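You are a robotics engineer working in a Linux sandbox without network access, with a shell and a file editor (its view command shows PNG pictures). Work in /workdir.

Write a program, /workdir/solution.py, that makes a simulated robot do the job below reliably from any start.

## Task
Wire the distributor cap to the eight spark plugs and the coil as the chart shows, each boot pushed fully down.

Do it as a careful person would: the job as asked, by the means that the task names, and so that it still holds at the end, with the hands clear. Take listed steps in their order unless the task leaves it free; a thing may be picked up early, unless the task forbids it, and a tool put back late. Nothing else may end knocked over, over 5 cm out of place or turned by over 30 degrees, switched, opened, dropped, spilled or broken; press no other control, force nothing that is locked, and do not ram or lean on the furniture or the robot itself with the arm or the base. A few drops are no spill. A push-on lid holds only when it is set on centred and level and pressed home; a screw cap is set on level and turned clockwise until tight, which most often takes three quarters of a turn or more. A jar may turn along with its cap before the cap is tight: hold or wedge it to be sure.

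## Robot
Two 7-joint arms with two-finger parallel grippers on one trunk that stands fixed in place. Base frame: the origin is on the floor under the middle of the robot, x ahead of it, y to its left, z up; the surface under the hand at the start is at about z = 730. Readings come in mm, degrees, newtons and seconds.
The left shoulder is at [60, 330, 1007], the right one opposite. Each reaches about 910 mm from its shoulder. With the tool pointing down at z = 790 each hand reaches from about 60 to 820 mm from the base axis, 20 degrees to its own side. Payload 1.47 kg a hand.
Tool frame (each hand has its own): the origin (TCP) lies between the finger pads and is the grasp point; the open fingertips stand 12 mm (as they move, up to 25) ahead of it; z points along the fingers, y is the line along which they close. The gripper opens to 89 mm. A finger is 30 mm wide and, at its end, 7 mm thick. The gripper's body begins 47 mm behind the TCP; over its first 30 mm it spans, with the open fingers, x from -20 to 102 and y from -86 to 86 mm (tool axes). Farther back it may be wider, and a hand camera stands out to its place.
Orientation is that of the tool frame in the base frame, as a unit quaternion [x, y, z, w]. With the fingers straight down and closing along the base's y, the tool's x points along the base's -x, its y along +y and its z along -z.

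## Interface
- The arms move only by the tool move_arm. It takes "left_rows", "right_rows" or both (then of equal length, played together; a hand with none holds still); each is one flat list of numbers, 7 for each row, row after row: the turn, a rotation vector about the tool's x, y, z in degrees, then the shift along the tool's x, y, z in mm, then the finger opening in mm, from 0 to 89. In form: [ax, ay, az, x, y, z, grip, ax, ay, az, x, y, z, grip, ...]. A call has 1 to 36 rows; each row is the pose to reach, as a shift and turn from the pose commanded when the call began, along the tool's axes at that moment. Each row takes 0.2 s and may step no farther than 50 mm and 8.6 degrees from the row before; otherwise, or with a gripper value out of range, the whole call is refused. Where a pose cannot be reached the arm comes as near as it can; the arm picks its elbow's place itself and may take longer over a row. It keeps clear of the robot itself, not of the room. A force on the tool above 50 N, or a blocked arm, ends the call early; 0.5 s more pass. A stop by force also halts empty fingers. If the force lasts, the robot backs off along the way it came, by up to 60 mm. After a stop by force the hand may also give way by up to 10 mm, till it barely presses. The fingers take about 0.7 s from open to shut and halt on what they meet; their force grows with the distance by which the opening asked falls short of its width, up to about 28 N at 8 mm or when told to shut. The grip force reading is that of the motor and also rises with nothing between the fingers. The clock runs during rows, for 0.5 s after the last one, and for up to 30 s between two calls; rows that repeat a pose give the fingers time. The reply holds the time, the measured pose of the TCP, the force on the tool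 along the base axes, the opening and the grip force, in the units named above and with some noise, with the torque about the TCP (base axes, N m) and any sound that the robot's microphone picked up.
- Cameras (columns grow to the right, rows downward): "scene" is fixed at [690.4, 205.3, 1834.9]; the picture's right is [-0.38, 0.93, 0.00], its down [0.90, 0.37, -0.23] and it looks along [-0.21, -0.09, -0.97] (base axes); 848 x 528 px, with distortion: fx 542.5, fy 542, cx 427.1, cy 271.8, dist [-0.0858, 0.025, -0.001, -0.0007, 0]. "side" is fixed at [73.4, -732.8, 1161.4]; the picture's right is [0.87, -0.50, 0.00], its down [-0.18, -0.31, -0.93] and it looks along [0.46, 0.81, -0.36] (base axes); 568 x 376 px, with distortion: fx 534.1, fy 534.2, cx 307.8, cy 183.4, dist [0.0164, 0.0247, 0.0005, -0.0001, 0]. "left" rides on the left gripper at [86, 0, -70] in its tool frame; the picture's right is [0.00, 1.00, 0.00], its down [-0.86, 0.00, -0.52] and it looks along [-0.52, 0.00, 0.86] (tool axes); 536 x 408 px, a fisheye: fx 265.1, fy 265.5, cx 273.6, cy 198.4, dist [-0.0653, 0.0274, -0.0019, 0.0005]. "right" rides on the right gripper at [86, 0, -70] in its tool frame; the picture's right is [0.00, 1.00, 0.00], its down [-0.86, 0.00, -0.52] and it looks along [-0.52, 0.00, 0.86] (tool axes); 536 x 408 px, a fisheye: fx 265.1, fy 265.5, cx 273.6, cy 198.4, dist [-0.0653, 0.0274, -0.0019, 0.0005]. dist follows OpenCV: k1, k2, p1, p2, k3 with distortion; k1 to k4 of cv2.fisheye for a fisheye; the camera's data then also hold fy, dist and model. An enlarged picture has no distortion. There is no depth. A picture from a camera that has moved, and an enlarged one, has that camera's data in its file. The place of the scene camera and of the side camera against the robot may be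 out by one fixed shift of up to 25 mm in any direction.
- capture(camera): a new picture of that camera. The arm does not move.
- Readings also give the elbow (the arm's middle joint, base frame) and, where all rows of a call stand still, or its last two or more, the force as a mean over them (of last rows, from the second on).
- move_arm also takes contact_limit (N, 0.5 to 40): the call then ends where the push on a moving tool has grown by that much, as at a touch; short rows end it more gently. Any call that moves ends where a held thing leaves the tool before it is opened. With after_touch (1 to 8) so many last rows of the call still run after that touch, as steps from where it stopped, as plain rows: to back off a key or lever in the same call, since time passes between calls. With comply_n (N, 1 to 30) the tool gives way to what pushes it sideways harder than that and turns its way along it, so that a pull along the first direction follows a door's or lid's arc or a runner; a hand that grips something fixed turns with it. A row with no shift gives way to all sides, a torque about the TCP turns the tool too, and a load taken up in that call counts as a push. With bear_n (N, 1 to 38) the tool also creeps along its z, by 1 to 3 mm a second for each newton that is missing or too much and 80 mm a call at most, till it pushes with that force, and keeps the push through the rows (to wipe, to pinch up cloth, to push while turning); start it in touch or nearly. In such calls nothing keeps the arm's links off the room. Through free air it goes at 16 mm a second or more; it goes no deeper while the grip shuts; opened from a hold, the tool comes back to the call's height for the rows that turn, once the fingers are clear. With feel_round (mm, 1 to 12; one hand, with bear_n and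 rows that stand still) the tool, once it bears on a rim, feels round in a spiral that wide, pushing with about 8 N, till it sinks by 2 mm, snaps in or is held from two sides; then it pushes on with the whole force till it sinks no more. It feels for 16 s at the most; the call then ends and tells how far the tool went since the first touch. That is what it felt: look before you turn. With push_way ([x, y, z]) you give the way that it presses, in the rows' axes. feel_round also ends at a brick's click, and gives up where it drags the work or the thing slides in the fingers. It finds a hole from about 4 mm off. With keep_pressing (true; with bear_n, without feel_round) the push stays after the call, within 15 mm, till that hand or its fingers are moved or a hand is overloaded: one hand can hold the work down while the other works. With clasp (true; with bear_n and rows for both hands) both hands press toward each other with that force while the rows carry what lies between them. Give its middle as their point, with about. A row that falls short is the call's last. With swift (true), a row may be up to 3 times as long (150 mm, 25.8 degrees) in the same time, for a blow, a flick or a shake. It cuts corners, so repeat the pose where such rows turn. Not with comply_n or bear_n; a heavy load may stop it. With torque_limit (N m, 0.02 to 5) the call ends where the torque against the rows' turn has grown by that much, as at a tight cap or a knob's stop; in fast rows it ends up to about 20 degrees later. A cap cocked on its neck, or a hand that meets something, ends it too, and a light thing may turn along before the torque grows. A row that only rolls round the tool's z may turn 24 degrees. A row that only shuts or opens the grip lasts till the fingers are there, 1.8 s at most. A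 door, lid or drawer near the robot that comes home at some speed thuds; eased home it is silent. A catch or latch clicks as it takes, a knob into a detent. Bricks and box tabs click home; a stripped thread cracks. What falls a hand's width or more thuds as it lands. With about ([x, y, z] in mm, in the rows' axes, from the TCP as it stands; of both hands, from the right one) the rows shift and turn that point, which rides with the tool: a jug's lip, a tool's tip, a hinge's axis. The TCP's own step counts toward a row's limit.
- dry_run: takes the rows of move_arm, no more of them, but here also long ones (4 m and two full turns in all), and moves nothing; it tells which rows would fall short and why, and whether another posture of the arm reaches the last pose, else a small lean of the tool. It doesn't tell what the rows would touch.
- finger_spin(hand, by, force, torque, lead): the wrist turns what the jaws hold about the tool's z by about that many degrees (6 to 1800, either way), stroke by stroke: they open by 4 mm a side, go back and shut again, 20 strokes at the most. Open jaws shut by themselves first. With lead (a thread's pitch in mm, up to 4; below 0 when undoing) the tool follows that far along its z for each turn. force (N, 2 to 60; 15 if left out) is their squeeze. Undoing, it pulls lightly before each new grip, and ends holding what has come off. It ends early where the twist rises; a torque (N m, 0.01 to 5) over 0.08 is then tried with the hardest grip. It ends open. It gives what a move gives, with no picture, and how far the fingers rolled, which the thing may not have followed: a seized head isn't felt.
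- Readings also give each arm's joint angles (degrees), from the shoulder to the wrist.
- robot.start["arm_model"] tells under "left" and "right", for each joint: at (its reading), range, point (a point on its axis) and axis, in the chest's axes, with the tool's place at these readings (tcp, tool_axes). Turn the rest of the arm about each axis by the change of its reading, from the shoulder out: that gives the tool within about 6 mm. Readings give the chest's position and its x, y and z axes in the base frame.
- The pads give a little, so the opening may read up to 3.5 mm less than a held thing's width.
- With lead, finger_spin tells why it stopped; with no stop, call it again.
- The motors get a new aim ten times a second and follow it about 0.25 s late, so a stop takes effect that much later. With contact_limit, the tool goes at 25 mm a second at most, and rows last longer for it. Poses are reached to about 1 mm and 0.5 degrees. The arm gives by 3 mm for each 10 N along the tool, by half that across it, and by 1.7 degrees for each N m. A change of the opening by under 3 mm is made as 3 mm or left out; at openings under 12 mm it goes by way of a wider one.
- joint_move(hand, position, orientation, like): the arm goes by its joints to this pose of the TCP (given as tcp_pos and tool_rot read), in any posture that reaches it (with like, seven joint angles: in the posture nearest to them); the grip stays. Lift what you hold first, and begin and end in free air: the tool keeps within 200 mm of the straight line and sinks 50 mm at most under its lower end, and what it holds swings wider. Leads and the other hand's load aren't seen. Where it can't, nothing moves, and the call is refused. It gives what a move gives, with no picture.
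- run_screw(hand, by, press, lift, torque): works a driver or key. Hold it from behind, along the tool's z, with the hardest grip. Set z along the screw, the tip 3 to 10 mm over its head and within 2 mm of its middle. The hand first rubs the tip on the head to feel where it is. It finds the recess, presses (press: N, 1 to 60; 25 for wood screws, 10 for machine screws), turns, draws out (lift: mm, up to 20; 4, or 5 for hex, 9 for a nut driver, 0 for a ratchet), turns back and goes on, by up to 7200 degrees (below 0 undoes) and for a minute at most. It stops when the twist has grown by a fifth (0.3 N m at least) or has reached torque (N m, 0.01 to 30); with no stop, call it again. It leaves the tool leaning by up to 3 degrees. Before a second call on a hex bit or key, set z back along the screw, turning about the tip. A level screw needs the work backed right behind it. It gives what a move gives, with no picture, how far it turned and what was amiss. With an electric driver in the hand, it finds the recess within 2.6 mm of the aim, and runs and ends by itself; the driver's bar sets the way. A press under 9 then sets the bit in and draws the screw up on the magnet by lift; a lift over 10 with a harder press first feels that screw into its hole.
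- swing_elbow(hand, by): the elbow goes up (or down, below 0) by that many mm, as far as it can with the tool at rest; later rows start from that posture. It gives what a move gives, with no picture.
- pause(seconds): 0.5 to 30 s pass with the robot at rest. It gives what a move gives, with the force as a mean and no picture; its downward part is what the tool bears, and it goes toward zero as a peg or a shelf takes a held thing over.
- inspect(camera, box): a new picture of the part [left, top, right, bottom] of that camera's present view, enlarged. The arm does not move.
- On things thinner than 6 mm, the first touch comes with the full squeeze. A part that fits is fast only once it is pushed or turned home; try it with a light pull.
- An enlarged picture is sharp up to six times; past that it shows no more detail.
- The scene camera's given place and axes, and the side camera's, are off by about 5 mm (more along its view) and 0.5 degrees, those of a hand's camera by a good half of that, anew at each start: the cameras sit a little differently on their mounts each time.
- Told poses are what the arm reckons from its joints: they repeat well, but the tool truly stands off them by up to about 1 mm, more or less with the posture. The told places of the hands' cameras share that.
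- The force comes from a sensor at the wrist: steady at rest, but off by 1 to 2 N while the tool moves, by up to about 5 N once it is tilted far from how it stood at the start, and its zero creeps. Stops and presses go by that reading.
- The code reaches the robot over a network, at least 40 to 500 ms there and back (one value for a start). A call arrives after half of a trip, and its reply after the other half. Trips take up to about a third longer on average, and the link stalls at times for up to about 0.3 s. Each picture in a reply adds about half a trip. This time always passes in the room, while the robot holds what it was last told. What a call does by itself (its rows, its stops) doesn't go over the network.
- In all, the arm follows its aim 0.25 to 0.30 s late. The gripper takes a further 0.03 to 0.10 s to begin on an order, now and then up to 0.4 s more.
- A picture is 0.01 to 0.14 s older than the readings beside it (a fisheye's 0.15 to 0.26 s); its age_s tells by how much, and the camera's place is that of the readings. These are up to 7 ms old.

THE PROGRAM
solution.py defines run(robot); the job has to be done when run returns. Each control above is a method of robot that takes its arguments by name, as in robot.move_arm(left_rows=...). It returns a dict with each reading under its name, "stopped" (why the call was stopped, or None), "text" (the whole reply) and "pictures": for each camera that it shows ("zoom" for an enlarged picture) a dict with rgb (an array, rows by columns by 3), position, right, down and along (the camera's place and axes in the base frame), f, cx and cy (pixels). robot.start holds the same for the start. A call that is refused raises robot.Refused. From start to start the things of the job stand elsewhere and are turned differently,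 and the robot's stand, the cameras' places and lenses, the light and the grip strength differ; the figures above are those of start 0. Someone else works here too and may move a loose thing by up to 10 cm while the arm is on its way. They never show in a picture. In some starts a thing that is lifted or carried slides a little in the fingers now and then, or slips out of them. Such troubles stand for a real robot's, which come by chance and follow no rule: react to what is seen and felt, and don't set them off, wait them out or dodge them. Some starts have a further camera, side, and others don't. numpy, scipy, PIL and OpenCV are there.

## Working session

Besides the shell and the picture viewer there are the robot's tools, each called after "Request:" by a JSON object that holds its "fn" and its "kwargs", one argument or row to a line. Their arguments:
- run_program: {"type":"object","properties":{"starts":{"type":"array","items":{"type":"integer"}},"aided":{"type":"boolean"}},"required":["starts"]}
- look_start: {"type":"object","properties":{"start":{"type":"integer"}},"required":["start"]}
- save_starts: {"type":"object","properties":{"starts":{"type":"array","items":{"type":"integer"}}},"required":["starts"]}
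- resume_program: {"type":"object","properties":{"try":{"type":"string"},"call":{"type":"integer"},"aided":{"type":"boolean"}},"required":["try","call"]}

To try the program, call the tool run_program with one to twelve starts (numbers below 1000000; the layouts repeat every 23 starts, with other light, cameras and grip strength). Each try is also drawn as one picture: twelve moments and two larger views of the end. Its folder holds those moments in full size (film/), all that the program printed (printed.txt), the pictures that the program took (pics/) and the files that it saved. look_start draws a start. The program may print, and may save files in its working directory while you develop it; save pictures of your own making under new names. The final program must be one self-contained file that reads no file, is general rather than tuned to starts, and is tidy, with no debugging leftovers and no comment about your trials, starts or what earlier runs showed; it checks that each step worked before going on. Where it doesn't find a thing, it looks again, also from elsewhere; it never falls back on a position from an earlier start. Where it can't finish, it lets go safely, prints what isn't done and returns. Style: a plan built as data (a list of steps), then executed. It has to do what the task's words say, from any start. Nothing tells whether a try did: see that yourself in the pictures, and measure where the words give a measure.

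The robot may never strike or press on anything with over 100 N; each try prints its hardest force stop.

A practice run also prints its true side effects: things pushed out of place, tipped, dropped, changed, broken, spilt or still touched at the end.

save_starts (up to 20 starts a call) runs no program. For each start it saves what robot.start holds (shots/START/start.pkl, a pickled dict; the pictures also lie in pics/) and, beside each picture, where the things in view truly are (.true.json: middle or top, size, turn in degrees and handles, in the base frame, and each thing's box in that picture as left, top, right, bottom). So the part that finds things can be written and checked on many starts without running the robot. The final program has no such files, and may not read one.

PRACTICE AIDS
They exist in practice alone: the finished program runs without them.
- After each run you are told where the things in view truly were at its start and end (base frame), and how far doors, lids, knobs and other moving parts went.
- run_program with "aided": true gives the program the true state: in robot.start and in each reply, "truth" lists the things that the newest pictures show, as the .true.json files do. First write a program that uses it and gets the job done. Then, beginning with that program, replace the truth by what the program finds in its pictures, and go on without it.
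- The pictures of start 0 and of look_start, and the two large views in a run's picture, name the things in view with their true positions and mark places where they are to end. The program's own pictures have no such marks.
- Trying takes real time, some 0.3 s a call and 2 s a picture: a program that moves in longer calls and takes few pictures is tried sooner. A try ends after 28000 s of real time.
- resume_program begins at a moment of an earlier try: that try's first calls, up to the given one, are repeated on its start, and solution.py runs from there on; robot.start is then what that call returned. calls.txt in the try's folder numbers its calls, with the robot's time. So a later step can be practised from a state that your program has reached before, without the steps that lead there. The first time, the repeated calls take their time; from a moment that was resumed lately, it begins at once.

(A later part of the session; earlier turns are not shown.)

Request:
{"fn": "run_program", "kwargs": {
  "starts": [0,19,5,1,3,4,6,7],
  "aided": true
}}

```text
start 0: the program ran to its end; ended at 179 s after 124 calls; force stops 0; side effects: none; picture: runs/012_start0/film.png
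truly, at the start (base frame, mm): red plug lead middle [536.0, 310.0, 735.0]; long grey boot middle [378.0, 302.0, 739.0], turned -87.0 degrees; short black boot middle [686.0, 318.0, 741.0], turned -87.0 degrees; red plug lead middle [448.0, -106.0, 735.0]; long grey boot middle [290.0, -101.0, 739.0], turned -92.0 degrees; short black boot middle [598.0, -111.0, 741.0], turned -92.0 degrees; red plug lead middle [569.0, 389.0, 737.0]; long grey boot middle [419.0, 340.0, 739.0], turned -75.0 degrees; short black boot middle [712.0, 436.0, 741.0], turned -69.0 degrees; red plug lead middle [451.0, -169.0, 735.0]; long grey boot middle [293.0, -158.0, 739.0], turned -94.0 degrees; short black boot middle [601.0, -179.0, 741.0], turned -94.0 degrees; red plug lead middle [472.0, 397.0, 735.0]; long grey boot middle [315.0, 416.0, 739.0], turned -92.0 degrees; short black boot middle [617.0, 361.0, 741.0], turned -109.0 degrees; red plug lead middle [517.0, -237.0, 735.0]
truly, at the end (base frame, mm): red plug lead middle [536.0, 310.0, 735.0]; long grey boot middle [378.0, 302.0, 739.0], turned -87.0 degrees; short black boot middle [686.0, 318.0, 741.0], turned -87.0 degrees; red plug lead middle [448.0, -106.0, 735.0]; long grey boot middle [290.0, -101.0, 739.0], turned -92.0 degrees; short black boot middle [598.0, -111.0, 741.0], turned -92.0 degrees; red plug lead middle [569.0, 389.0, 737.0]; long grey boot middle [419.0, 340.0, 739.0], turned -75.0 degrees; short black boot middle [712.0, 436.0, 741.0], turned -69.0 degrees; red plug lead middle [465.0, 35.0, 906.0]; long grey boot middle [461.0, -17.0, 819.0], turned -2.0 degrees; short black boot middle [468.0, 80.0, 829.0], turned -7.0 degrees; red plug lead middle [472.0, 397.0, 735.0]; long grey boot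 middle [315.0, 416.0, 739.0], turned -92.0 degrees; short black boot middle [617.0, 361.0, 741.0], turned -109.0 degrees; red plug lead middle [517.0, -237.0, 735.0]

start 19: the program ran to its end; ended at 186 s after 141 calls; force stops 0; side effects: none; picture: runs/012_start19/film.png
truly, at the start (base frame, mm): red plug lead middle [509.0, 249.0, 735.0]; long grey boot middle [356.0, 209.0, 739.0], turned -75.0 degrees; short black boot middle [655.0, 287.0, 741.0], turned -75.0 degrees; red plug lead middle [641.0, -140.0, 735.0]; long grey boot middle [483.0, -159.0, 739.0], turned -83.0 degrees; short black boot middle [790.0, -121.0, 741.0], turned -83.0 degrees; red plug lead middle [470.0, 303.0, 735.0]; long grey boot middle [320.0, 250.0, 739.0], turned -71.0 degrees; short black boot middle [612.0, 352.0, 741.0], turned -71.0 degrees; red plug lead middle [598.0, -192.0, 735.0]; long grey boot middle [445.0, -235.0, 739.0], turned -74.0 degrees; short black boot middle [742.0, -151.0, 741.0], turned -74.0 degrees; red plug lead middle [548.0, 386.0, 735.0]; long grey boot middle [400.0, 330.0, 739.0], turned -63.0 degrees; short black boot middle [695.0, 415.0, 741.0], turned -83.0 degrees; red plug lead middle [742.0, -261.0, 735.0]
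truly, at the end (base frame, mm): red plug lead middle [509.0, 249.0, 735.0]; long grey boot middle [356.0, 209.0, 739.0], turned -75.0 degrees; short black boot middle [655.0, 287.0, 741.0], turned -75.0 degrees; red plug lead middle [641.0, -140.0, 735.0]; long grey boot middle [483.0, -159.0, 739.0], turned -83.0 degrees; short black boot middle [790.0, -121.0, 742.0], turned -83.0 degrees; red plug lead middle [470.0, 303.0, 735.0]; long grey boot middle [320.0, 250.0, 739.0], turned -71.0 degrees; short black boot middle [612.0, 352.0, 741.0], turned -71.0 degrees; red plug lead middle [587.0, -6.0, 906.0]; long grey boot middle [595.0, -59.0, 819.0], turned 13.0 degrees; short black boot middle [576.0, 37.0, 829.0], turned 31.0 degrees; red plug lead middle [548.0, 386.0, 735.0]; long grey boot middle [400.0, 330.0, 739.0], turned -63.0 degrees; short black boot middle [695.0, 415.0, 741.0], turned -83.0 degrees; red plug lead middle [742.0, -261.0, 735.0]
tower 6 to plug 6: the boot has moved

start 5: the program ran to its end; ended at 230 s after 133 calls; force stops 0; side effects: none; picture: runs/012_start5/film.png
truly, at the start (base frame, mm): red plug lead middle [540.0, 365.0, 735.0]; long grey boot middle [383.0, 343.0, 739.0], turned -82.0 degrees; short black boot middle [689.0, 385.0, 741.0], turned -82.0 degrees; red plug lead middle [593.0, -33.0, 735.0]; long grey boot middle [435.0, -21.0, 739.0], turned -94.0 degrees; short black boot middle [743.0, -45.0, 741.0], turned -94.0 degrees; red plug lead middle [482.0, 416.0, 735.0]; long grey boot middle [324.0, 408.0, 739.0], turned -87.0 degrees; short black boot middle [633.0, 424.0, 741.0], turned -87.0 degrees; red plug lead middle [612.0, -111.0, 735.0]; long grey boot middle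 [455.0, -89.0, 739.0], turned -96.0 degrees; short black boot middle [758.0, -146.0, 741.0], turned -108.0 degrees; red plug lead middle [568.0, 510.0, 735.0]; long grey boot middle [410.0, 493.0, 739.0], turned -84.0 degrees; short black boot middle [717.0, 527.0, 741.0], turned -84.0 degrees; red plug lead middle [567.0, -138.0, 735.0]
truly, at the end (base frame, mm): red plug lead middle [540.0, 365.0, 735.0]; long grey boot middle [383.0, 343.0, 739.0], turned -82.0 degrees; short black boot middle [689.0, 385.0, 741.0], turned -82.0 degrees; red plug lead middle [593.0, -33.0, 735.0]; long grey boot middle [435.0, -21.0, 739.0], turned -94.0 degrees; short black boot middle [743.0, -45.0, 741.0], turned -94.0 degrees; red plug lead middle [482.0, 416.0, 735.0]; long grey boot middle [324.0, 408.0, 739.0], turned -87.0 degrees; short black boot middle [633.0, 424.0, 741.0], turned -87.0 degrees; red plug lead middle [612.0, -111.0, 735.0]; long grey boot middle [455.0, -89.0, 739.0], turned -96.0 degrees; short black boot middle [758.0, -146.0, 741.0], turned -108.0 degrees; red plug lead middle [568.0, 510.0, 735.0]; long grey boot middle [410.0, 493.0, 739.0], turned -84.0 degrees; short black boot middle [717.0, 527.0, 741.0], turned -84.0 degrees; red plug lead middle [567.0, -137.0, 735.0]

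start 1: the program ran to its end; ended at 230 s after 136 calls; force stops 0; side effects: none; picture: runs/012_start1/film.png
truly, at the start (base frame, mm): red plug lead middle [563.0, 257.0, 735.0]; long grey boot middle [404.0, 265.0, 739.0], turned -93.0 degrees; short black boot middle [713.0, 249.0, 741.0], turned -93.0 degrees; red plug lead middle [506.0, -186.0, 735.0]; long grey boot middle [349.0, -160.0, 740.0], turned -101.0 degrees; short black boot middle [655.0, -194.0, 741.0], turned -88.0 degrees; red plug lead middle [631.0, 314.0, 735.0]; long grey boot middle [475.0, 284.0, 739.0], turned -79.0 degrees; short black boot middle [778.0, 342.0, 741.0], turned -79.0 degrees; red plug lead middle [490.0, -182.0, 742.0]; long grey boot middle [357.0, -119.0, 741.0], turned -138.0 degrees; short black boot middle [631.0, -159.0, 742.0], turned -68.0 degrees; red plug lead middle [566.0, 355.0, 735.0]; long grey boot middle [407.0, 358.0, 739.0], turned -91.0 degrees; short black boot middle [716.0, 352.0, 741.0], turned -91.0 degrees; red plug lead middle [552.0, -282.0, 735.0]
truly, at the end (base frame, mm): red plug lead middle [563.0, 257.0, 735.0]; long grey boot middle [404.0, 265.0, 739.0], turned -93.0 degrees; short black boot middle [713.0, 249.0, 741.0], turned -93.0 degrees; red plug lead middle [506.0, -186.0, 735.0]; long grey boot middle [349.0, -160.0, 740.0], turned -101.0 degrees; short black boot middle [655.0, -194.0, 741.0], turned -88.0 degrees; red plug lead middle [631.0, 314.0, 735.0]; long grey boot middle [475.0, 284.0, 739.0], turned -79.0 degrees; short black boot middle [778.0, 342.0, 741.0], turned -79.0 degrees; red plug lead middle [490.0, -182.0, 742.0]; long grey boot middle [357.0, -119.0, 741.0], turned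 -138.0 degrees; short black boot middle [631.0, -159.0, 742.0], turned -68.0 degrees; red plug lead middle [566.0, 355.0, 735.0]; long grey boot middle [407.0, 358.0, 739.0], turned -91.0 degrees; short black boot middle [716.0, 352.0, 741.0], turned -91.0 degrees; red plug lead middle [552.0, -281.0, 735.0]

start 3: the program ran to its end; ended at 63 s after 26 calls; force stops 0; side effects: none; picture: runs/012_start3/film.png
truly, at the start (base frame, mm): red plug lead middle [609.0, 108.0, 739.0]; long grey boot middle [470.0, 165.0, 739.0], turned -98.0 degrees; short black boot middle [698.0, -4.0, 742.0], turned -155.0 degrees; red plug lead middle [485.0, -261.0, 735.0]; long grey boot middle [327.0, -248.0, 739.0], turned -95.0 degrees; short black boot middle [635.0, -274.0, 741.0], turned -95.0 degrees; red plug lead middle [607.0, 197.0, 735.0]; long grey boot middle [454.0, 238.0, 739.0], turned -105.0 degrees; short black boot middle [753.0, 158.0, 741.0], turned -105.0 degrees; red plug lead middle [576.0, -370.0, 735.0]; long grey boot middle [420.0, -340.0, 739.0], turned -101.0 degrees; short black boot middle [723.0, -399.0, 741.0], turned -101.0 degrees; red plug lead middle [616.0, 248.0, 735.0]; long grey boot middle [462.0, 283.0, 739.0], turned -103.0 degrees; short black boot middle [763.0, 215.0, 741.0], turned -103.0 degrees; red plug lead middle [495.0, -399.0, 735.0]
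truly, at the end (base frame, mm): red plug lead middle [609.0, 108.0, 739.0]; long grey boot middle [470.0, 165.0, 739.0], turned -98.0 degrees; short black boot middle [698.0, -4.0, 742.0], turned -155.0 degrees; red plug lead middle [485.0, -261.0, 735.0]; long grey boot middle [327.0, -248.0, 739.0], turned -95.0 degrees; short black boot middle [635.0, -274.0, 741.0], turned -95.0 degrees; red plug lead middle [607.0, 197.0, 735.0]; long grey boot middle [454.0, 238.0, 739.0], turned -105.0 degrees; short black boot middle [753.0, 158.0, 741.0], turned -105.0 degrees; red plug lead middle [576.0, -370.0, 735.0]; long grey boot middle [420.0, -340.0, 739.0], turned -101.0 degrees; short black boot middle [723.0, -399.0, 741.0], turned -101.0 degrees; red plug lead middle [616.0, 248.0, 735.0]; long grey boot middle [462.0, 283.0, 739.0], turned -103.0 degrees; short black boot middle [763.0, 215.0, 741.0], turned -103.0 degrees; red plug lead middle [495.0, -399.0, 735.0]
Traceback (most recent call last):
  File "solution.py", line 1469, in run
    try: _run(Proxy(robot))
         ~~~~^^^^^^^^^^^^^^
  File "solution.py", line 1367, in run
    action(job, *arguments)
    ~~~~~~^^^^^^^^^^^^^^^^^
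  File "solution.py", line 1454, in g
    try: return f(self,*a,**k)
                ~^^^^^^^^^^^^^
  File "solution.py", line 1034, in calibrate
    raise Trouble("the cap's terminals do not show")
<run_path>.Trouble: the cap's terminals do not show

start 4: the program ran to its end; ended at 173 s after 129 calls; force stops 0; side effects: none; picture: runs/012_start4/film.png
truly, at the start (base frame, mm): red plug lead middle [475.0, 228.0, 735.0]; long grey boot middle [325.0, 178.0, 739.0], turned -72.0 degrees; short black boot middle [618.0, 276.0, 741.0], turned -72.0 degrees; red plug lead middle [531.0, -153.0, 735.0]; long grey boot middle [374.0, -174.0, 739.0], turned -82.0 degrees; short black boot middle [680.0, -133.0, 741.0], turned -82.0 degrees; red plug lead middle [448.0, 293.0, 735.0]; long grey boot middle [292.0, 265.0, 739.0], turned -80.0 degrees; short black boot middle [596.0, 320.0, 741.0], turned -80.0 degrees; red plug lead middle [596.0, -237.0, 735.0]; long grey boot middle [440.0, -264.0, 739.0], turned -80.0 degrees; short black boot middle [745.0, -212.0, 741.0], turned -80.0 degrees; red plug lead middle [461.0, 344.0, 735.0]; long grey boot middle [307.0, 306.0, 739.0], turned -76.0 degrees; short black boot middle [607.0, 380.0, 741.0], turned -76.0 degrees; red plug lead middle [636.0, -314.0, 735.0]
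truly, at the end (base frame, mm): red plug lead middle [475.0, 228.0, 735.0]; long grey boot middle [325.0, 178.0, 739.0], turned -72.0 degrees; short black boot middle [618.0, 276.0, 741.0], turned -72.0 degrees; red plug lead middle [531.0, -153.0, 735.0]; long grey boot middle [374.0, -174.0, 739.0], turned -82.0 degrees; short black boot middle [680.0, -133.0, 741.0], turned -82.0 degrees; red plug lead middle [448.0, 293.0, 735.0]; long grey boot middle [292.0, 265.0, 739.0], turned -80.0 degrees; short black boot middle [596.0, 320.0, 741.0], turned -80.0 degrees; red plug lead middle [596.0, -237.0, 735.0]; long grey boot middle [440.0, -264.0, 739.0], turned -80.0 degrees; short black boot middle [745.0, -212.0, 741.0], turned -80.0 degrees; red plug lead middle [461.0, 344.0, 735.0]; long grey boot middle [307.0, 306.0, 739.0], turned -76.0 degrees; short black boot middle [607.0, 380.0, 741.0], turned -76.0 degrees; red plug lead middle [635.0, -313.0, 735.0]

start 6: the program ran to its end; ended at 215 s after 154 calls; force stops 0; side effects: none; picture: runs/012_start6/film.png
truly, at the start (base frame, mm): red plug lead middle [481.0, 247.0, 735.0]; long grey boot middle [327.0, 207.0, 739.0], turned -75.0 degrees; short black boot middle [626.0, 285.0, 741.0], turned -76.0 degrees; red plug lead middle [521.0, -139.0, 735.0]; long grey boot middle [366.0, -173.0, 739.0], turned -78.0 degrees; short black boot middle [668.0, -107.0, 741.0], turned -78.0 degrees; red plug lead middle [461.0, 325.0, 735.0]; long grey boot middle [303.0, 314.0, 739.0], turned -86.0 degrees; short black boot middle [611.0, 334.0, 741.0], turned -86.0 degrees; red plug lead middle [610.0, -283.0, 741.0]; long grey boot middle [453.0, -308.0, 740.0], turned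 103.0 degrees; short black boot middle [760.0, -283.0, 742.0], turned 83.0 degrees; red plug lead middle [532.0, 378.0, 737.0]; long grey boot middle [380.0, 421.0, 746.0], turned -114.0 degrees; short black boot middle [679.0, 351.0, 741.0], turned -97.0 degrees; red plug lead middle [494.0, -244.0, 735.0]
truly, at the end (base frame, mm): red plug lead middle [481.0, 247.0, 735.0]; long grey boot middle [327.0, 207.0, 739.0], turned -75.0 degrees; short black boot middle [626.0, 285.0, 741.0], turned -76.0 degrees; red plug lead middle [521.0, -139.0, 735.0]; long grey boot middle [366.0, -173.0, 739.0], turned -78.0 degrees; short black boot middle [668.0, -107.0, 741.0], turned -78.0 degrees; red plug lead middle [461.0, 325.0, 735.0]; long grey boot middle [303.0, 314.0, 739.0], turned -86.0 degrees; short black boot middle [611.0, 334.0, 741.0], turned -86.0 degrees; red plug lead middle [610.0, -283.0, 741.0]; long grey boot middle [453.0, -308.0, 740.0], turned 103.0 degrees; short black boot middle [760.0, -283.0, 742.0], turned 83.0 degrees; red plug lead middle [532.0, 378.0, 737.0]; long grey boot middle [380.0, 421.0, 746.0], turned -114.0 degrees; short black boot middle [679.0, 351.0, 741.0], turned -97.0 degrees; red plug lead middle [523.0, -13.0, 906.0]
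tower 6 to plug 6: no red lead lies within reach

start 7: the program ran to its end; ended at 272 s after 155 calls; force stops 0; side effects: none; picture: runs/012_start7/film.png
truly, at the start (base frame, mm): red plug lead middle [451.0, 309.0, 735.0]; long grey boot middle [297.0, 271.0, 739.0], turned -76.0 degrees; short black boot middle [597.0, 345.0, 741.0], turned -76.0 degrees; red plug lead middle [500.0, -107.0, 735.0]; long grey boot middle [344.0, -135.0, 739.0], turned -80.0 degrees; short black boot middle [648.0, -81.0, 741.0], turned -80.0 degrees; red plug lead middle [512.0, 409.0, 735.0]; long grey boot middle [357.0, 374.0, 739.0], turned -77.0 degrees; short black boot middle [658.0, 445.0, 741.0], turned -74.0 degrees; red plug lead middle [525.0, -157.0, 735.0]; long grey boot middle [367.0, -176.0, 739.0], turned -83.0 degrees; short black boot middle [674.0, -138.0, 741.0], turned -83.0 degrees; red plug lead middle [422.0, 416.0, 735.0]; long grey boot middle [270.0, 370.0, 739.0], turned -76.0 degrees; short black boot middle [566.0, 459.0, 741.0], turned -74.0 degrees; red plug lead middle [601.0, -225.0, 735.0]
truly, at the end (base frame, mm): red plug lead middle [451.0, 309.0, 735.0]; long grey boot middle [297.0, 271.0, 739.0], turned -76.0 degrees; short black boot middle [597.0, 345.0, 741.0], turned -76.0 degrees; red plug lead middle [500.0, -107.0, 735.0]; long grey boot middle [344.0, -135.0, 739.0], turned -80.0 degrees; short black boot middle [648.0, -81.0, 741.0], turned -80.0 degrees; red plug lead middle [512.0, 409.0, 735.0]; long grey boot middle [357.0, 374.0, 739.0], turned -77.0 degrees; short black boot middle [658.0, 445.0, 741.0], turned -74.0 degrees; red plug lead middle [524.0, -155.0, 735.0]; long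 grey boot middle [367.0, -176.0, 739.0], turned -83.0 degrees; short black boot middle [674.0, -138.0, 742.0], turned -85.0 degrees; red plug lead middle [422.0, 416.0, 735.0]; long grey boot middle [270.0, 370.0, 739.0], turned -76.0 degrees; short black boot middle [566.0, 459.0, 741.0], turned -74.0 degrees; red plug lead middle [510.0, 51.0, 906.0]
tower 6 to plug 6: no red lead lies within reach
tower 6 to plug 6: no red lead lies within reach
```

```bash
cd /workdir && cat /tmp/mock.out | cut -c1-200; for s in 0 19 5; do echo == $s; grep "enter \|wall\|CENTRE\|press\|RESULT\|TROUBLE\|TRUTH\| way " runs/012_start$s/log.txt | grep -v '>' | cut -c19-200; done
```

```text
0 [ 410. -115.] -16 t 680 calls 350 jm 21 pics 222 minmargin 10 mingap 28  cpu 30 ok
2 [410. 175.] -16 t 698 calls 351 jm 32 pics 222 minmargin 3 mingap 24  cpu 30 ok
4 [ 410. -115.] 16 t 696 calls 352 jm 30 pics 222 minmargin 9 mingap 22  cpu 33 ok
6 [410. 175.] 16 t 675 calls 351 jm 18 pics 222 minmargin 8 mingap 34  cpu 32 ok
1 [ 550. -115.] -16 t 680 calls 351 jm 24 pics 222 minmargin 3 mingap 16 ['catch', 'views_of', ['yellow', 'coil', 'centre']] cpu 31 ok
3 [550. 175.] -16 t 695 calls 354 jm 30 pics 222 minmargin 8 mingap 24  cpu 34 ok
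5 [ 550. -115.] 16 t 693 calls 352 jm 27 pics 222 minmargin 4 mingap 24  cpu 34 ok
7 [550. 175.] 16 t 697 calls 353 jm 21 pics 222 minmargin 5 mingap 16 ['pick', 'park', ['red', 'plug 4', 'tower 4']] cpu 33 ok
== 0
7     TRUTH held right mid [-2.94 -0.18 21.21] true [-1.85 -0.71 22.05]
9    way tower 6 0 [18, 19, 22, 24, 25, 24, 24, 22, 21, 20]
9    way plug 6 0 [12, 15, 18, 23, 24, 23, 22, 21, 19]
2     TRUTH held right mid [-2.94 -0.18 21.21] true [-2.03  0.22 20.73]
4     TRUTH held right mid [-2.94 -0.18 21.21] true [-1.83  0.01 21.07]
6     TRUTH held right mid [-2.94 -0.18 21.21] true [-1.89  0.01 21.15]
8     TRUTH held right mid [-2.94 -0.18 21.21] true [-2.02  0.21 21.18]
0     TRUTH held right mid [-2.94 -0.18 21.21] true [-1.98  0.09 21.23]
3     TRUTH held right mid [-2.94 -0.18 21.21] true [-1.95  0.11 21.15]
5     TRUTH held left mid [-5.35 -0.63 20.81] true [-5.07 -0.76 19.24]
5     TRUTH held right mid [-2.94 -0.18 21.21] true [-1.89  0.01 21.15]
9     TRUTH held left mid [-5.35 -0.63 20.81] true [-5.28 -0.75 20.48]
9     TRUTH held right mid [-2.94 -0.18 21.21] true [-2.38  0.45 21.8 ]
0     TRUTH held left mid [-5.35 -0.63 20.81] true [-4.47 -0.77 19.91]
0     TRUTH held right mid [-2.94 -0.18 21.21] true [-2.38  0.45 21.8 ]
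2    enter tower 6 0 0 False [ 0.49  0.39 -5.1 ] [-0.3 -0.1 -0.1] 22.8
3    wall tower 6 1 False 5.6 [ 6.02  0.08 -4.94] [-1.8  0.2 -0.5] 22.8
4    wall tower 6 -1 True -2.6 [-2.11  0.54 -4.9 ] [ 0.3 -0.1 -0.4] 22.8
6    wall tower 6 1 True 3.4 [ 1.83  3.81 -4.9 ] [-0.1 -1.  -0.1] 22.8
7    wall tower 6 -1 True -5.5 [ 1.7  -5.09 -4.6 ] [-0.1  0.8  0.1] 22.8
8    CENTRE tower 6 along 1.8 across -0.7 [ 1.91 -0.49 -5.9 ] [-0.3 -0.3 -0.3]
9    press tower 6 lag [-0.16 -0.16 -1.3 ] at [ 2.01 -0.39 89.4 ] [-0.3 -0.3 -0.2] tilt [0. 0. 0.] 22.8 
0    press tower 6 lag [-0.12  0.08 -3.1 ] at [ 2.03 -0.69 87.26] [0.4 1.  4.1] tilt [-0.   -0.22 -0.  ] 22.8 
1    press tower 6 lag [ 0.06  0.28 -6.  ] at [ 2.08 -0.6  86.24] [-3.2  3.5 11.9] tilt [ 0.07 -0.47  0.14] 22.8 
2    press tower 6 lag [-0.78  0.78 -8.6 ] at [ 2.21 -0.72 84.81] [-4.3  3.8 16.8] tilt [-0.26 -0.36 -0.32] 22.8 
3    press tower 6 lag [ -1.64   1.24 -11.9 ] at [ 2.27 -0.41 84.14] [-5.3  3.8 22.6] tilt [-0.3  -0.47 -0.21] 22.8 
4    press tower 6 lag [ -2.7   2.4 -11.1] at [ 2.21 -0.61 79.3 ] [-1.9  2.  18.2] tilt [ 0.07 -0.36 -0.22] 22.8 heard: snap
5    press tower 6 lag [ -2.98   2.8  -15.  ] at [ 2.31 -0.67 79.31] [-3.2  3.4 27. ] tilt [-0.08 -0.72 -0.15] 22.8 
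7     TRUTH held left mid [-5.35 -0.63 20.81] true [-4.96 -0.33 19.83]
7     TRUTH held right mid [-2.94 -0.18 21.21] true [-2.45  0.35 21.92]
8     TRUTH held left mid [-5.35 -0.63 20.81] true [-4.96 -0.33 19.83]
8     TRUTH held right mid [-2.94 -0.18 21.21] true [-2.45  0.35 21.92]
8 RESULT tower 6 True [ 2.23 -0.65 -1.73]
1     TRUTH held right mid [-2.94 -0.18 21.21] true [-2.47  0.55 21.83]
3     TRUTH held right mid [-2.94 -0.18 21.21] true [-2.39 -0.01 21.47]
4     TRUTH held right mid [-2.94 -0.18 21.21] true [-1.42 -0.02 21.21]
6    enter plug 6 0 0 False [-0.38  0.34 -6.55] [-0.1  0.3  0.2] 18.9
7    wall plug 6 1 True 1.9 [-0.11  2.24 -7.05] [-0.3  0.2  0.3] 18.9
8    wall plug 6 -1 True -3.1 [-0.53 -2.77 -6.85] [ 0.3  1.1 -0.4] 18.9
0    wall plug 6 1 True 2.4 [-2.67 -0.5  -6.55] [0.3 0.2 0.3] 18.9
1    wall plug 6 -1 True -3.0 [ 2.73 -0.21 -6.35] [-1.1  0.3  0.1] 18.9
2    CENTRE plug 6 along -0.3 across -0.6 [ 0.43 -0.35 -6.35] [-0.8  0.4  0.3]
3    press plug 6 lag [0.24 0.18 0.6 ] at [ 0.03 -0.46 84.05] [-0.6  0.   0.4] tilt [0. 0. 0.] 18.9 
4    press plug 6 lag [0.12 0.18 0.8 ] at [ 0.08 -0.39 79.89] [-0.6  0.   0.2] tilt [ 0.11 -0.02 -0.11] 18.9 
5    press plug 6 lag [ 0.3   0.18 -1.5 ] at [-0.15 -0.36 78.21] [-0.5 -0.7  5.8] tilt [ 0.18 -0.18 -0.03] 18.9 
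6    press plug 6 lag [-0.    0.24 -2.3 ] at [ 0.01 -0.45 75.07] [-1.2 -0.9  6.5] tilt [ 0.34 -0.21  0.14] 18.9 
7    press plug 6 lag [-0.34 -0.04 -2.6 ] at [ 0.11 -0.35 71.37] [-0.9 -1.5  7.7] tilt [ 0.34 -0.21  0.14] 18.9 
8    press plug 6 lag [-0.22 -0.54 -5.9 ] at [-0.11 -0.29 70.59] [ 0.1 -1.6 13.6] tilt [ 0.11 -0.14 -0.21] 18.9 
9    press plug 6 lag [-0.2  -0.66 -9.1 ] at [ 0.01 -0.39 69.85] [-0.3 -2.7 18.9] tilt [ 0.29 -0.32 -0.25] 18.9 
0    press plug 6 lag [-0.36 -1.1  -9.  ] at [-0.03 -0.28 65.87] [ 0.  -0.6 19.1] tilt [ 0.63 -0.28  0.09] 18.9 
1    press plug 6 lag [ -0.86  -1.42 -10.2 ] at [ 0.19 -0.39 62.89] [-0.6 -1.1 20.5] tilt [0.11 0.04 0.34] 18.9 heard: snap
2    press plug 6 lag [ -0.88  -1.54 -14.1 ] at [ 0.21 -0.35 62.87] [-0.1 -2.1 30. ] tilt [ 0.34 -0.18  0.37] 18.9 
4     TRUTH held right mid [-2.94 -0.18 21.21] true [-2.6   0.37 21.76]
5     TRUTH held right mid [-2.94 -0.18 21.21] true [-2.6   0.37 21.76]
5 RESULT plug 6 True [ 0.21 -0.25  0.93]
== 19
8 TROUBLE in check_still the boot has moved
8 TROUBLE in take the boot has moved
8 TROUBLE in pick the boot has moved
3     TRUTH held right mid [-3.19  0.31 23.74] true [-3.67 -0.03 23.26]
5    way tower 6 20 [14, 13, 21, 19, 21, 22, 21, 22, 22, 21, 20]
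5    way plug 6 0 [1, 12, 15, 19, 21, 23, 23]
8     TRUTH held right mid [-3.19  0.31 23.74] true [-2.84  0.02 23.57]
0     TRUTH held right mid [-3.19  0.31 23.74] true [-2.99 -0.04 23.46]
2     TRUTH held right mid [-3.19  0.31 23.74] true [-3.8  -0.2  22.88]
4     TRUTH held right mid [-3.19  0.31 23.74] true [-3.1   0.03 23.39]
6     TRUTH held right mid [-3.19  0.31 23.74] true [-3.1   0.03 23.39]
9     TRUTH held right mid [-3.19  0.31 23.74] true [-2.99 -0.04 23.46]
1     TRUTH held left mid [-5.98 -0.53 21.06] true [-6.33  0.5  21.87]
1     TRUTH held right mid [-3.19  0.31 23.74] true [-3.07 -0.06 23.4 ]
5     TRUTH held left mid [-5.98 -0.53 21.06] true [-6.09  0.71 21.48]
5     TRUTH held right mid [-3.19  0.31 23.74] true [-3.57 -0.62 23.84]
6     TRUTH held left mid [-5.98 -0.53 21.06] true [-6.09  0.71 21.48]
6     TRUTH held right mid [-3.19  0.31 23.74] true [-3.57 -0.62 23.84]
8    enter tower 6 0 0 False [ 0.2   0.3  -5.32] [0.1 0.1 0.5] 22.6
9    wall tower 6 1 True 5.2 [ 5.13  1.86 -5.22] [-0.9 -1.1  0.3] 22.6
0    wall tower 6 -1 True -3.7 [-3.39 -0.91 -4.34] [-0.9  0.2  1.5] 22.6
2    wall tower 6 1 True 4.6 [-0.24  4.74 -4.82] [ 0.5 -0.4  1. ] 22.6
3    wall tower 6 -1 True 4.2 [-0.33  4.28 -5.13] [ 0.2 -0.9  1. ] 22.6
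4    CENTRE tower 6 along 1.7 across 3.7 [ 0.36  4.11 -5.26] [-1.4 -1.8  2.7]
5    press tower 6 lag [-0.68  0.14 -3.4 ] at [ 0.83  3.42 92.22] [-0.7 -1.9  6.5] tilt [-0.17 -0.43  0.14] 22.6 
6    press tower 6 lag [-1.52  0.86 -6.2 ] at [ 1.32  2.06 91.04] [-0.4 -2.6  9.4] tilt [-0.37 -0.64  0.21] 22.6 
7    press tower 6 lag [-2.1   2.04 -6.1 ] at [ 1.25  0.32 86.87] [ 0.4 -3.5  9.2] tilt [-0.28 -0.31 -0.01] 22.6 
8    press tower 6 lag [-1.82  1.44 -9.2 ] at [ 1.03  0.56 86.01] [-2.5 -0.4 16.1] tilt [ 0.15 -0.22  0.15] 22.6 
9    press tower 6 lag [-2.22  1.56 -8.7 ] at [ 0.87  0.46 81.52] [-2.6 -0.8 13.8] tilt [ 0.25 -0.19  0.18] 22.6 heard: snap
0    press tower 6 lag [ -2.64   1.3  -12.5 ] at [ 0.94  0.44 81.37] [-3.8  0.7 20.8] tilt [ 0.1  -0.46  0.1 ] 22.6 
1    press tower 6 lag [ -3.2    1.64 -16.2 ] at [ 0.83  0.31 81.14] [-6.5  2.3 26.1] tilt [ 0.18 -0.7   0.11] 22.6 
3     TRUTH held left mid [-5.98 -0.53 21.06] true [-6.6   0.68 21.17]
3     TRUTH held right mid [-3.19  0.31 23.74] true [-3.6  -0.69 23.84]
4     TRUTH held left mid [-5.98 -0.53 21.06] true [-6.6   0.68 21.17]
4     TRUTH held right mid [-3.19  0.31 23.74] true [-3.6  -0.69 23.84]
4 RESULT tower 6 True [ 0.71  0.17 -0.07]
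7     TRUTH held right mid [-3.19  0.31 23.74] true [-3.56 -0.72 23.87]
9     TRUTH held right mid [-3.19  0.31 23.74] true [-2.76 -0.34 23.8 ]
0     TRUTH held right mid [-3.19  0.31 23.74] true [-2.76 -0.34 23.8 ]
2    enter plug 6 0 0 False [ 0.43  0.68 -7.24] [ 0.3 -0.2  0.1] 18.7
3    wall plug 6 1 True 1.4 [-0.12  2.1  -6.53] [ 0.2 -0.6  0.3] 18.7
4    wall plug 6 -1 True -3.5 [-0.11 -2.8  -7.14] [-0.3  0.6  0.1] 18.7
6    wall plug 6 1 True 4.5 [-3.86 -0.61 -7.03] [1.1 0.3 0. ] 18.7
7    wall plug 6 -1 True -0.9 [ 1.55 -0.29 -7.3 ] [-0.3  0.2 -0.3] 18.7
8    CENTRE plug 6 along -1.1 across 0.6 [-0.67 -1.06 -6.33] [ 0.3 -0.1 -0.1]
9    press plug 6 lag [0.16 0.38 0.3 ] at [-0.87 -1.42 84.37] [ 0.3 -0.1  0.1] tilt [0. 0. 0.] 18.7 
0    press plug 6 lag [ 0.22 -0.24  0.3 ] at [-0.7  -0.77 80.42] [0.2 1.  0.6] tilt [ 0.13  0.02 -0.01] 18.7 
1    press plug 6 lag [ 0.46 -0.24 -1.9 ] at [-0.89 -0.45 78.67] [-1.1  0.   4. ] tilt [0.24 0.05 0.1 ] 18.7 
2    press plug 6 lag [ 0.24 -0.24 -4.8 ] at [-0.94 -0.35 77.63] [-2.2 -1.7  8.4] tilt [0.39 0.13 0.16] 18.7 
3    press plug 6 lag [ 0.2  -0.78 -3.8 ] at [-0.82 -0.23 72.52] [-0.6  0.9  5.7] tilt [ 0.24 -0.41 -0.23] 18.7 
4    press plug 6 lag [-0.02 -0.6  -6.4 ] at [-1.15 -0.31 71.08] [-1.5 -0.5 11.1] tilt [-0.    0.11 -0.03] 18.7 
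5    press plug 6 lag [-0.62 -0.6  -9.8 ] at [-0.87 -0.35 70.57] [-3.6 -2.2 16.9] tilt [ 0.22  0.15 -0.03] 18.7 
6    press plug 6 lag [ -1.24  -0.84 -12.9 ] at [-0.89 -0.38 69.75] [-3.1 -2.9 21.5] tilt [ 0.47  0.05 -0.12] 18.7 
7    press plug 6 lag [ -1.56  -1.62 -11.5 ] at [-0.77 -0.38 64.19] [ 0.5  1.  17.5] tilt [ 0.21 -0.68 -0.02] 18.7 heard: snap
8    press plug 6 lag [ -1.56  -1.32 -14.2 ] at [-0.97 -0.3  63.01] [-0.6 -0.8 23.4] tilt [ 0.45 -0.32  0.22] 18.7 
9    press plug 6 lag [ -1.68  -1.38 -18.1 ] at [-0.93 -0.25 63.01] [-2.2 -2.6 29.9] tilt [ 0.68 -0.2  -0.03] 18.7 
1     TRUTH held right mid [-3.19  0.31 23.74] true [-3.34 -0.75 22.97]
2     TRUTH held right mid [-3.19  0.31 23.74] true [-3.34 -0.75 22.97]
2 RESULT plug 6 True [-0.94 -0.21  1.03]
== 5
9    way tower 6 0 [18, 20, 22, 23, 24, 23, 23, 22, 21, 20]
9    way plug 6 0 [-1, 19, 21, 22, 23, 24, 23, 22, 21, 12]
2    enter tower 6 0 0 False [-0.55  0.52 -5.13] [-0.1  0.   0. ] 22.5
3    wall tower 6 1 True 4.5 [ 3.97  0.63 -4.43] [-0.4 -0.1  0.2] 22.5
4    wall tower 6 -1 True -1.3 [-1.71  0.38 -3.96] [0.  0.3 0.6] 22.5
6    wall tower 6 1 True 0.3 [ 0.84  1.01 -6.01] [ 0.  -1.1  0.6] 22.5
7    wall tower 6 -1 True 0.2 [ 0.78  0.98 -6.24] [-0.4  0.1  0.5] 22.5
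8    CENTRE tower 6 along 0.9 across 0.8 [ 0.73  0.96 -6.2 ] [ 0.  -0.2  0.3]
9    press tower 6 lag [ 0.1   0.06 -2.7 ] at [ 0.71  0.88 90.54] [-2.3  0.7  5.4] tilt [-0.03 -0.14  0.11] 22.5 
0    press tower 6 lag [-0.36  0.4  -5.8 ] at [ 0.91  0.75 89.75] [-5.   2.1 11.5] tilt [ 0.09 -0.5   0.14] 22.5 
1    press tower 6 lag [-1.26  0.62 -8.4 ] at [ 0.73  0.83 88.3 ] [-4.1  2.4 14.5] tilt [-0.2  -0.37  0.29] 22.5 
2    press tower 6 lag [ -1.68   1.1  -11.6 ] at [ 0.54  0.69 87.61] [-5.8  1.8 20.3] tilt [-0.38 -0.73  0.11] 22.5 
3    press tower 6 lag [ -3.04   1.16 -10.7 ] at [ 0.69  0.93 82.68] [-2.1  0.5 16.9] tilt [-0.25 -0.62 -0.32] 22.5 heard: snap
4    press tower 6 lag [ -3.46   1.56 -14.6 ] at [ 0.74  0.96 82.61] [-4.5  2.  24.9] tilt [ 0.09 -0.72  0.14] 22.5 
7 RESULT tower 6 True [0.68 1.   1.58]
5    enter plug 6 0 0 False [ 0.29 -0.67 -7.5 ] [-0.1  0.3 -0.3] 18.8
6    wall plug 6 1 True 2.1 [ 0.36  1.39 -7.32] [ 0.2 -0.5  0. ] 18.8
7    wall plug 6 -1 True -3.1 [-0.24 -3.79 -6.92] [ 0.   0.9 -0.3] 18.8
9    wall plug 6 1 True 2.5 [-1.88 -1.47 -7.4 ] [ 0.1  0.1 -0.2] 18.8
0    wall plug 6 -1 True -2.9 [ 3.29 -1.03 -7.68] [-0.2  0.2 -0.3] 18.8
1    CENTRE plug 6 along -0.7 across 0.1 [-0.13 -0.62 -8.38] [-0.1  0.3 -0.5]
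2    press plug 6 lag [-0.42  0.36 -1.  ] at [ 0.27 -0.95 83.62] [-0.8 -0.5  2.1] tilt [ 0.   -0.1   0.13] 18.8 
3    press plug 6 lag [-0.78  0.66 -1.1 ] at [ 0.48 -1.32 79.74] [-0.8 -0.9  2.5] tilt [ 0.07 -0.06 -0.05] 18.8 
4    press plug 6 lag [-1.14  0.38 -3.4 ] at [ 0.66 -1.16 78.07] [-2.9 -3.8  8.6] tilt [ 0.18 -0.14  0.19] 18.8 
5    press plug 6 lag [-1.62 -0.48 -3.1 ] at [ 0.63 -1.2  73.7 ] [-0.1 -1.   6. ] tilt [-0.06 -0.26  0.21] 18.8 
6    press plug 6 lag [-1.44 -0.58 -5.7 ] at [ 0.39 -1.12 72.39] [-1.1 -1.2  9.4] tilt [ 0.24 -0.29  0.39] 18.8 
7    press plug 6 lag [-1.66 -0.42 -8.6 ] at [ 0.38 -1.45 71.33] [-2.2 -2.7 16.2] tilt [ 0.34 -0.1   0.01] 18.8 
8    press plug 6 lag [ -2.2   -1.06 -11.7 ] at [ 0.54 -1.32 70.45] [-3.5 -4.8 20.4] tilt [ 0.41 -0.17 -0.04] 18.8 
9    press plug 6 lag [ -2.9   -2.02 -10.  ] at [ 0.55 -1.35 64.73] [-1.3 -2.1 17.1] tilt [ 0.36 -0.22  0.03] 18.8 heard: snap
0    press plug 6 lag [ -2.96  -2.54 -13.  ] at [ 0.42 -1.17 63.77] [-0.8 -1.8 22.1] tilt [ 0.48 -0.33  0.04] 18.8 
1    press plug 6 lag [ -3.12  -3.   -17.  ] at [ 0.43 -1.07 63.77] [-3.2 -4.7 29.9] tilt [ 0.48 -0.33  0.04] 18.8 
4 RESULT plug 6 True [ 0.44 -1.07  1.77]
```

```bash
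cd /workdir && for s in 1 4 6 7; do echo == $s; grep "enter \|wall\|CENTRE\|snap\|RESULT\|TROUBLE\| way " runs/012_start$s/log.txt | grep -v '>\|move_arm' | cut -c20-200; done; grep -h "^.*found\|fit \[\|TROUBLE\|> survey" runs/012_start6/log.txt | head -50 | cut -c20-150
```

```text
== 1
    way tower 6 0 [18, 20, 21, 23, 24, 23, 23, 21, 20, 19]
    way plug 6 0 [4, 16, 19, 22, 23, 24, 23, 22, 21, 19]
    enter tower 6 0 0 False [ 0.44 -0.21 -5.3 ] [ 0.1 -0.2  0.3] 22.6
    wall tower 6 1 True 4.8 [ 5.28 -0.81 -5.2 ] [-0.1 -0.1 -0.2] 22.6
    wall tower 6 -1 True -4.0 [-3.5  -0.36 -4.47] [ 0.7 -0.3  0.3] 22.6
    wall tower 6 1 True 3.0 [ 0.66  3.5  -4.77] [-0.1 -1.1  0.2] 22.6
    wall tower 6 -1 True -4.8 [ 1.04 -4.22 -5.27] [ 0.3  0.4 -0.2] 22.6
    CENTRE tower 6 along 0.4 across -0.3 [ 0.2  -0.26 -5.98] [ 0.4 -0.4 -0.4]
    press tower 6 lag [ -4.16   2.44 -17.1 ] at [ 1.19 -0.47 81.27] [-2.   1.4 23.6] tilt [-0.2  -0.5  -0.18] 22.6 heard: snap
 RESULT tower 6 True [ 1.21 -0.5   0.14]
    enter plug 6 0 0 False [-0.22 -0.37 -6.42] [ 0.  -0.1  0.4] 18.7
    wall plug 6 1 True 0.6 [ 0.35  0.24 -6.44] [-0.1 -0.6  0.2] 18.7
    wall plug 6 -1 True -4.0 [ 0.02 -4.36 -6.82] [0.5 0.8 0. ] 18.7
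    wall plug 6 1 True 2.0 [-1.68 -2.69 -6.24] [ 0.4 -0.1  0.5] 18.7
    wall plug 6 -1 True -3.5 [ 3.75 -2.2  -6.46] [-0.8  0.1 -0.1] 18.7
    CENTRE plug 6 along -2.7 across -1.0 [ 0.77 -2.68 -6.66] [ 0.  -0.1 -0.1]
    press plug 6 lag [ -3.5   -2.36 -13.2 ] at [ 1.22 -1.25 61.61] [-0.9  0.4 23.4] tilt [ 0.17 -0.31 -0.13] 18.7 heard: snap
 RESULT plug 6 True [ 1.23 -1.03 -0.53]
== 4
    way tower 6 0 [19, 21, 22, 24, 24, 24, 24, 22, 21, 20]
    way plug 6 0 [5, 18, 21, 22, 23, 24, 23, 22, 21]
    enter tower 6 0 0 False [-0.34 -0.92 -4.62] [-0.5  0.1 -0.3] 22.8
    wall tower 6 1 False 6.0 [ 5.7  -0.29 -5.42] [-1.  -0.7  0. ] 22.8
    wall tower 6 -1 True -2.6 [-3.09 -0.2  -4.99] [ 0.1  0.1 -0.1] 22.8
    wall tower 6 1 True 4.7 [ 1.23  3.83 -4.48] [ 0.1 -0.5  0. ] 22.8
    wall tower 6 -1 True -4.2 [ 1.27 -5.   -4.88] [-0.8  0.7  0. ] 22.8
    CENTRE tower 6 along 1.1 across -0.6 [ 1.28 -0.73 -5.28] [-0.4 -0.1 -0.5]
    press tower 6 lag [-2.    0.92 -8.4 ] at [ 1.61 -0.3  81.15] [-1.9  2.  12. ] tilt [-0.21 -0.12 -0.07] 22.8 heard: snap
 RESULT tower 6 True [ 1.74 -0.55 -1.01]
    enter plug 6 0 0 False [ 0.86  0.15 -6.48] [-0.1  0.   0.2] 18.9
    wall plug 6 1 True 0.7 [ 0.26  0.85 -6.28] [-0.3 -0.7  0.3] 18.9
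    wall plug 6 -1 True -4.2 [-0.09 -4.02 -6.46] [-0.5  0.9  0.3] 18.9
    wall plug 6 1 True 3.5 [-2.78 -1.82 -6.28] [ 0.5  0.1 -0.1] 18.9
    wall plug 6 -1 True -1.8 [ 2.47 -1.44 -6.44] [-0.9 -0.1  0.2] 18.9
    CENTRE plug 6 along -2.5 across -0.1 [ 0.14 -2.54 -6.36] [ 0.  -0.1 -0.1]
    press plug 6 lag [-1.7  -1.12 -8.5 ] at [-0.19 -1.44 65.21] [-2.  -1.1 18.5] tilt [ 0.24 -0.21  0.03] 18.9 heard: snap
 RESULT plug 6 True [-0.31 -1.25  1.61]
== 6
 TROUBLE in pick no red lead lies within reach
    way tower 6 0 [16, 13, 17, 22, 23, 24, 22, 23, 21, 20, 19]
    way plug 6 0 [7, 16, 20, 22, 23, 24, 23, 22, 21, 19]
    enter tower 6 0 0 False [-0.06  0.63 -4.57] [-0.2  0.   0.2] 22.8
    wall tower 6 1 True 5.2 [ 4.99  0.28 -4.64] [-0.9  0.2  0.5] 22.8
    wall tower 6 -1 True -2.6 [-2.62 -0.07 -3.87] [ 0.8 -0.2  1.2] 22.8
    wall tower 6 1 True 2.4 [ 1.14  3.35 -4.33] [-0.1 -0.8  2. ] 22.8
    wall tower 6 -1 False -5.5 [ 1.32 -4.05 -5.34] [-0.2  2.5  0.9] 22.8
    CENTRE tower 6 along 1.1 across -1.4 [ 1.17 -1.51 -6.77] [ 0.1 -0.7  0.9]
    press tower 6 lag [-1.08  1.3  -8.  ] at [ 1.03 -1.1  83.4 ] [-2.8  3.9 12.8] tilt [-0.31 -0.59 -0.11] 22.8 heard: snap
 RESULT tower 6 True [ 0.84 -0.88  0.81]
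    enter plug 6 0 0 False [-0.18  0.24 -7.4 ] [0.3 0.  0.1] 18.8
    wall plug 6 1 True 2.3 [ 0.47  2.39 -7.36] [ 0.4 -0.7  0. ] 18.8
    wall plug 6 -1 True -1.9 [ 0.24 -1.73 -6.62] [0.7 0.5 0.2] 18.8
    wall plug 6 1 True 0.4 [-0.81 -0.23 -7.96] [ 1.  -0.1  0. ] 18.8
    wall plug 6 -1 True -4.8 [ 4.44  0.45 -7.85] [ 0.  -0.1  0. ] 18.8
    CENTRE plug 6 along -0.3 across -2.2 [ 2.34 -0.3  -8.04] [0.4 0.  0. ]
    press plug 6 lag [ -2.68  -1.66 -11.8 ] at [ 1.85  0.15 62.88] [-1.7 -0.6 21. ] tilt [ 0.35 -0.33  0.05] 18.8 heard: snap
 RESULT plug 6 True [1.82 0.15 0.85]
== 7
 TROUBLE in pick no red lead lies within reach
 TROUBLE in pick no red lead lies within reach
    way tower 6 0 [18, 22, 24, 25, 24, 23, 22, 21, 20]
    way plug 6 0 [6, 18, 21, 22, 23, 24, 23, 22, 21]
    enter tower 6 0 0 False [ 0.05  0.41 -5.45] [-0.3  0.1  0.3] 22.8
    wall tower 6 1 True 2.7 [ 2.74  0.13 -5.25] [-0.3 -0.3  0.5] 22.8
    wall tower 6 -1 True -3.8 [-3.52  0.46 -4.51] [ 0.2 -0.1  0.8] 22.8
    wall tower 6 1 True 2.8 [-0.02  3.17 -4.78] [-0.4 -0.7  2.8] 22.8
    wall tower 6 -1 True -1.0 [-0.3  -0.33 -6.51] [-0.4  0.7  0.7] 22.8
    CENTRE tower 6 along -0.6 across 1.4 [-0.71  1.34 -5.15] [-0.2  0.   0. ]
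    press tower 6 lag [-2.7   2.72 -9.5 ] at [-0.32 -0.49 82.42] [-1.7  0.9 17.1] tilt [-0.05 -0.26  0.22] 22.8 heard: snap
 RESULT tower 6 True [-0.27 -0.64  1.07]
    enter plug 6 0 0 False [-0.67  0.08 -7.08] [ 0.2  0.2 -0.1] 18.6
    wall plug 6 1 True 2.2 [-0.15  2.29 -6.79] [ 0.3 -0.4 -0.2] 18.6
    wall plug 6 -1 True -2.8 [-0.3  -2.64 -7.24] [ 0.5  0.7 -0.1] 18.6
    wall plug 6 1 True 1.9 [-2.45 -0.41 -6.59] [ 0.9  0.3 -0.2] 18.6
    wall plug 6 -1 True -3.5 [ 2.94  0.01 -6.66] [-0.9 -0.2 -0.5] 18.6
    CENTRE plug 6 along -0.8 across -0.8 [ 0.64 -0.87 -6.79] [ 0.2 -0.1 -0.1]
    press plug 6 lag [ -2.24  -2.62 -12.1 ] at [ 0.2  -0.31 64.4 ] [-1.1 -1.5 20.9] tilt [ 0.32 -0.37  0.11] 18.6 heard: snap
 RESULT plug 6 True [ 0.15 -0.26  2.42]
 > survey right red
 > survey right red
 > survey right red
   found grey mid [ 141.6 -167.2   32.9] ax [0.54 0.25 0.8 ] s 0.54
   found grey mid [ 125.9 -167.2   36.1] ax [-0.3   0.15  0.94] s 0.53
   found grey mid [ 122.5 -149.1   -4.7] ax [-0.52  0.75 -0.41] s 0.52
   found grey mid [ 122.9 -162.8   22.5] ax [-0.88  0.3   0.36] s 0.40
   fit [24, 25] grey mid [ 138.6 -162.1   22.9] ax [ 0.49 -0.13  0.86] s 0.21 moved [-3.7 -5.2 -8.6] 22.6
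   fit [24, 25] grey mid [ 125.8 -165.3   34.3] ax [-0.22  0.    0.97] s 0.17 moved [ 2.  -1.6 -0.9] 9.6
   fit [24, 25] grey mid [ 122.1 -146.9   -7.2] ax [-0.39  0.72 -0.58] s 0.18 moved [ 3.   1.7 -6.8] 12.4
   fit [24, 25] grey mid [ 116.8 -158.4   16.6] ax [-0.94  0.18  0.28] s 0.18 moved [-7.8  0.7 -8.2] 9.2
 TROUBLE in pick no red lead lies within reach
 > survey right red
 > survey right red
   found grey mid [  15.9 -363.8    6.8] ax [-0.98 -0.21  0.01] s 0.83
   found grey mid [-161.7 -309.9    8.1] ax [-0.99 -0.09  0.07] s 0.79
   fit [28, 29] grey mid [  15.1 -362.8    6.7] ax [-0.98 -0.22 -0.01] s 0.74 moved [-0.9  0.8 -0.6] 1.1
   fit [28, 29] grey mid [-160.  -308.7    7.7] ax [-1.   -0.08 -0.01] s 0.81 moved [ 1.6  1.5 -2.5] 4.6
   found grey mid [-163.1 -313.1   10.4] ax [-1.   -0.1   0.02] s 0.89
   found grey mid [-150.6 -311.3   12.9] ax [-0.88 -0.25 -0.41] s 0.39
   fit [30, 31] grey mid [-159.5 -310.8   10.5] ax [-1.   -0.09 -0.01] s 0.86 moved [ 3.3  2.7 -0.8] 2.1
   fit [32] grey mid [-159.4 -310.5   10.2] ax [-1.   -0.09 -0.01] s 0.56 moved [ 0.1  0.4 -0.2] 0.2
   found black mid [-110.8 -102.9  236.4] ax [-0.14  0.   -0.99] s 0.95
   found black mid [ -73.2 -139.3  194.3] ax [ 0.86 -0.17 -0.48] s 0.64
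   found black mid [ -94.7 -107.8  243.4] ax [ 0.7  -0.3  -0.64] s 0.50
   found black mid [ -82.  -148.   296.2] ax [ 0.28 -0.58 -0.77] s 0.42
   fit [35, 36] black mid [-111.7 -101.3  240.9] ax [ 0.11 -0.07 -0.99] s 0.59 moved [3.7 0.7 4.6] 15.0
   fit [37, 38] black mid [-111.  -103.1  241. ] ax [ 0.04 -0.04 -1.  ] s 0.84 moved [-0.5 -1.3 -0. ] 4.5
```

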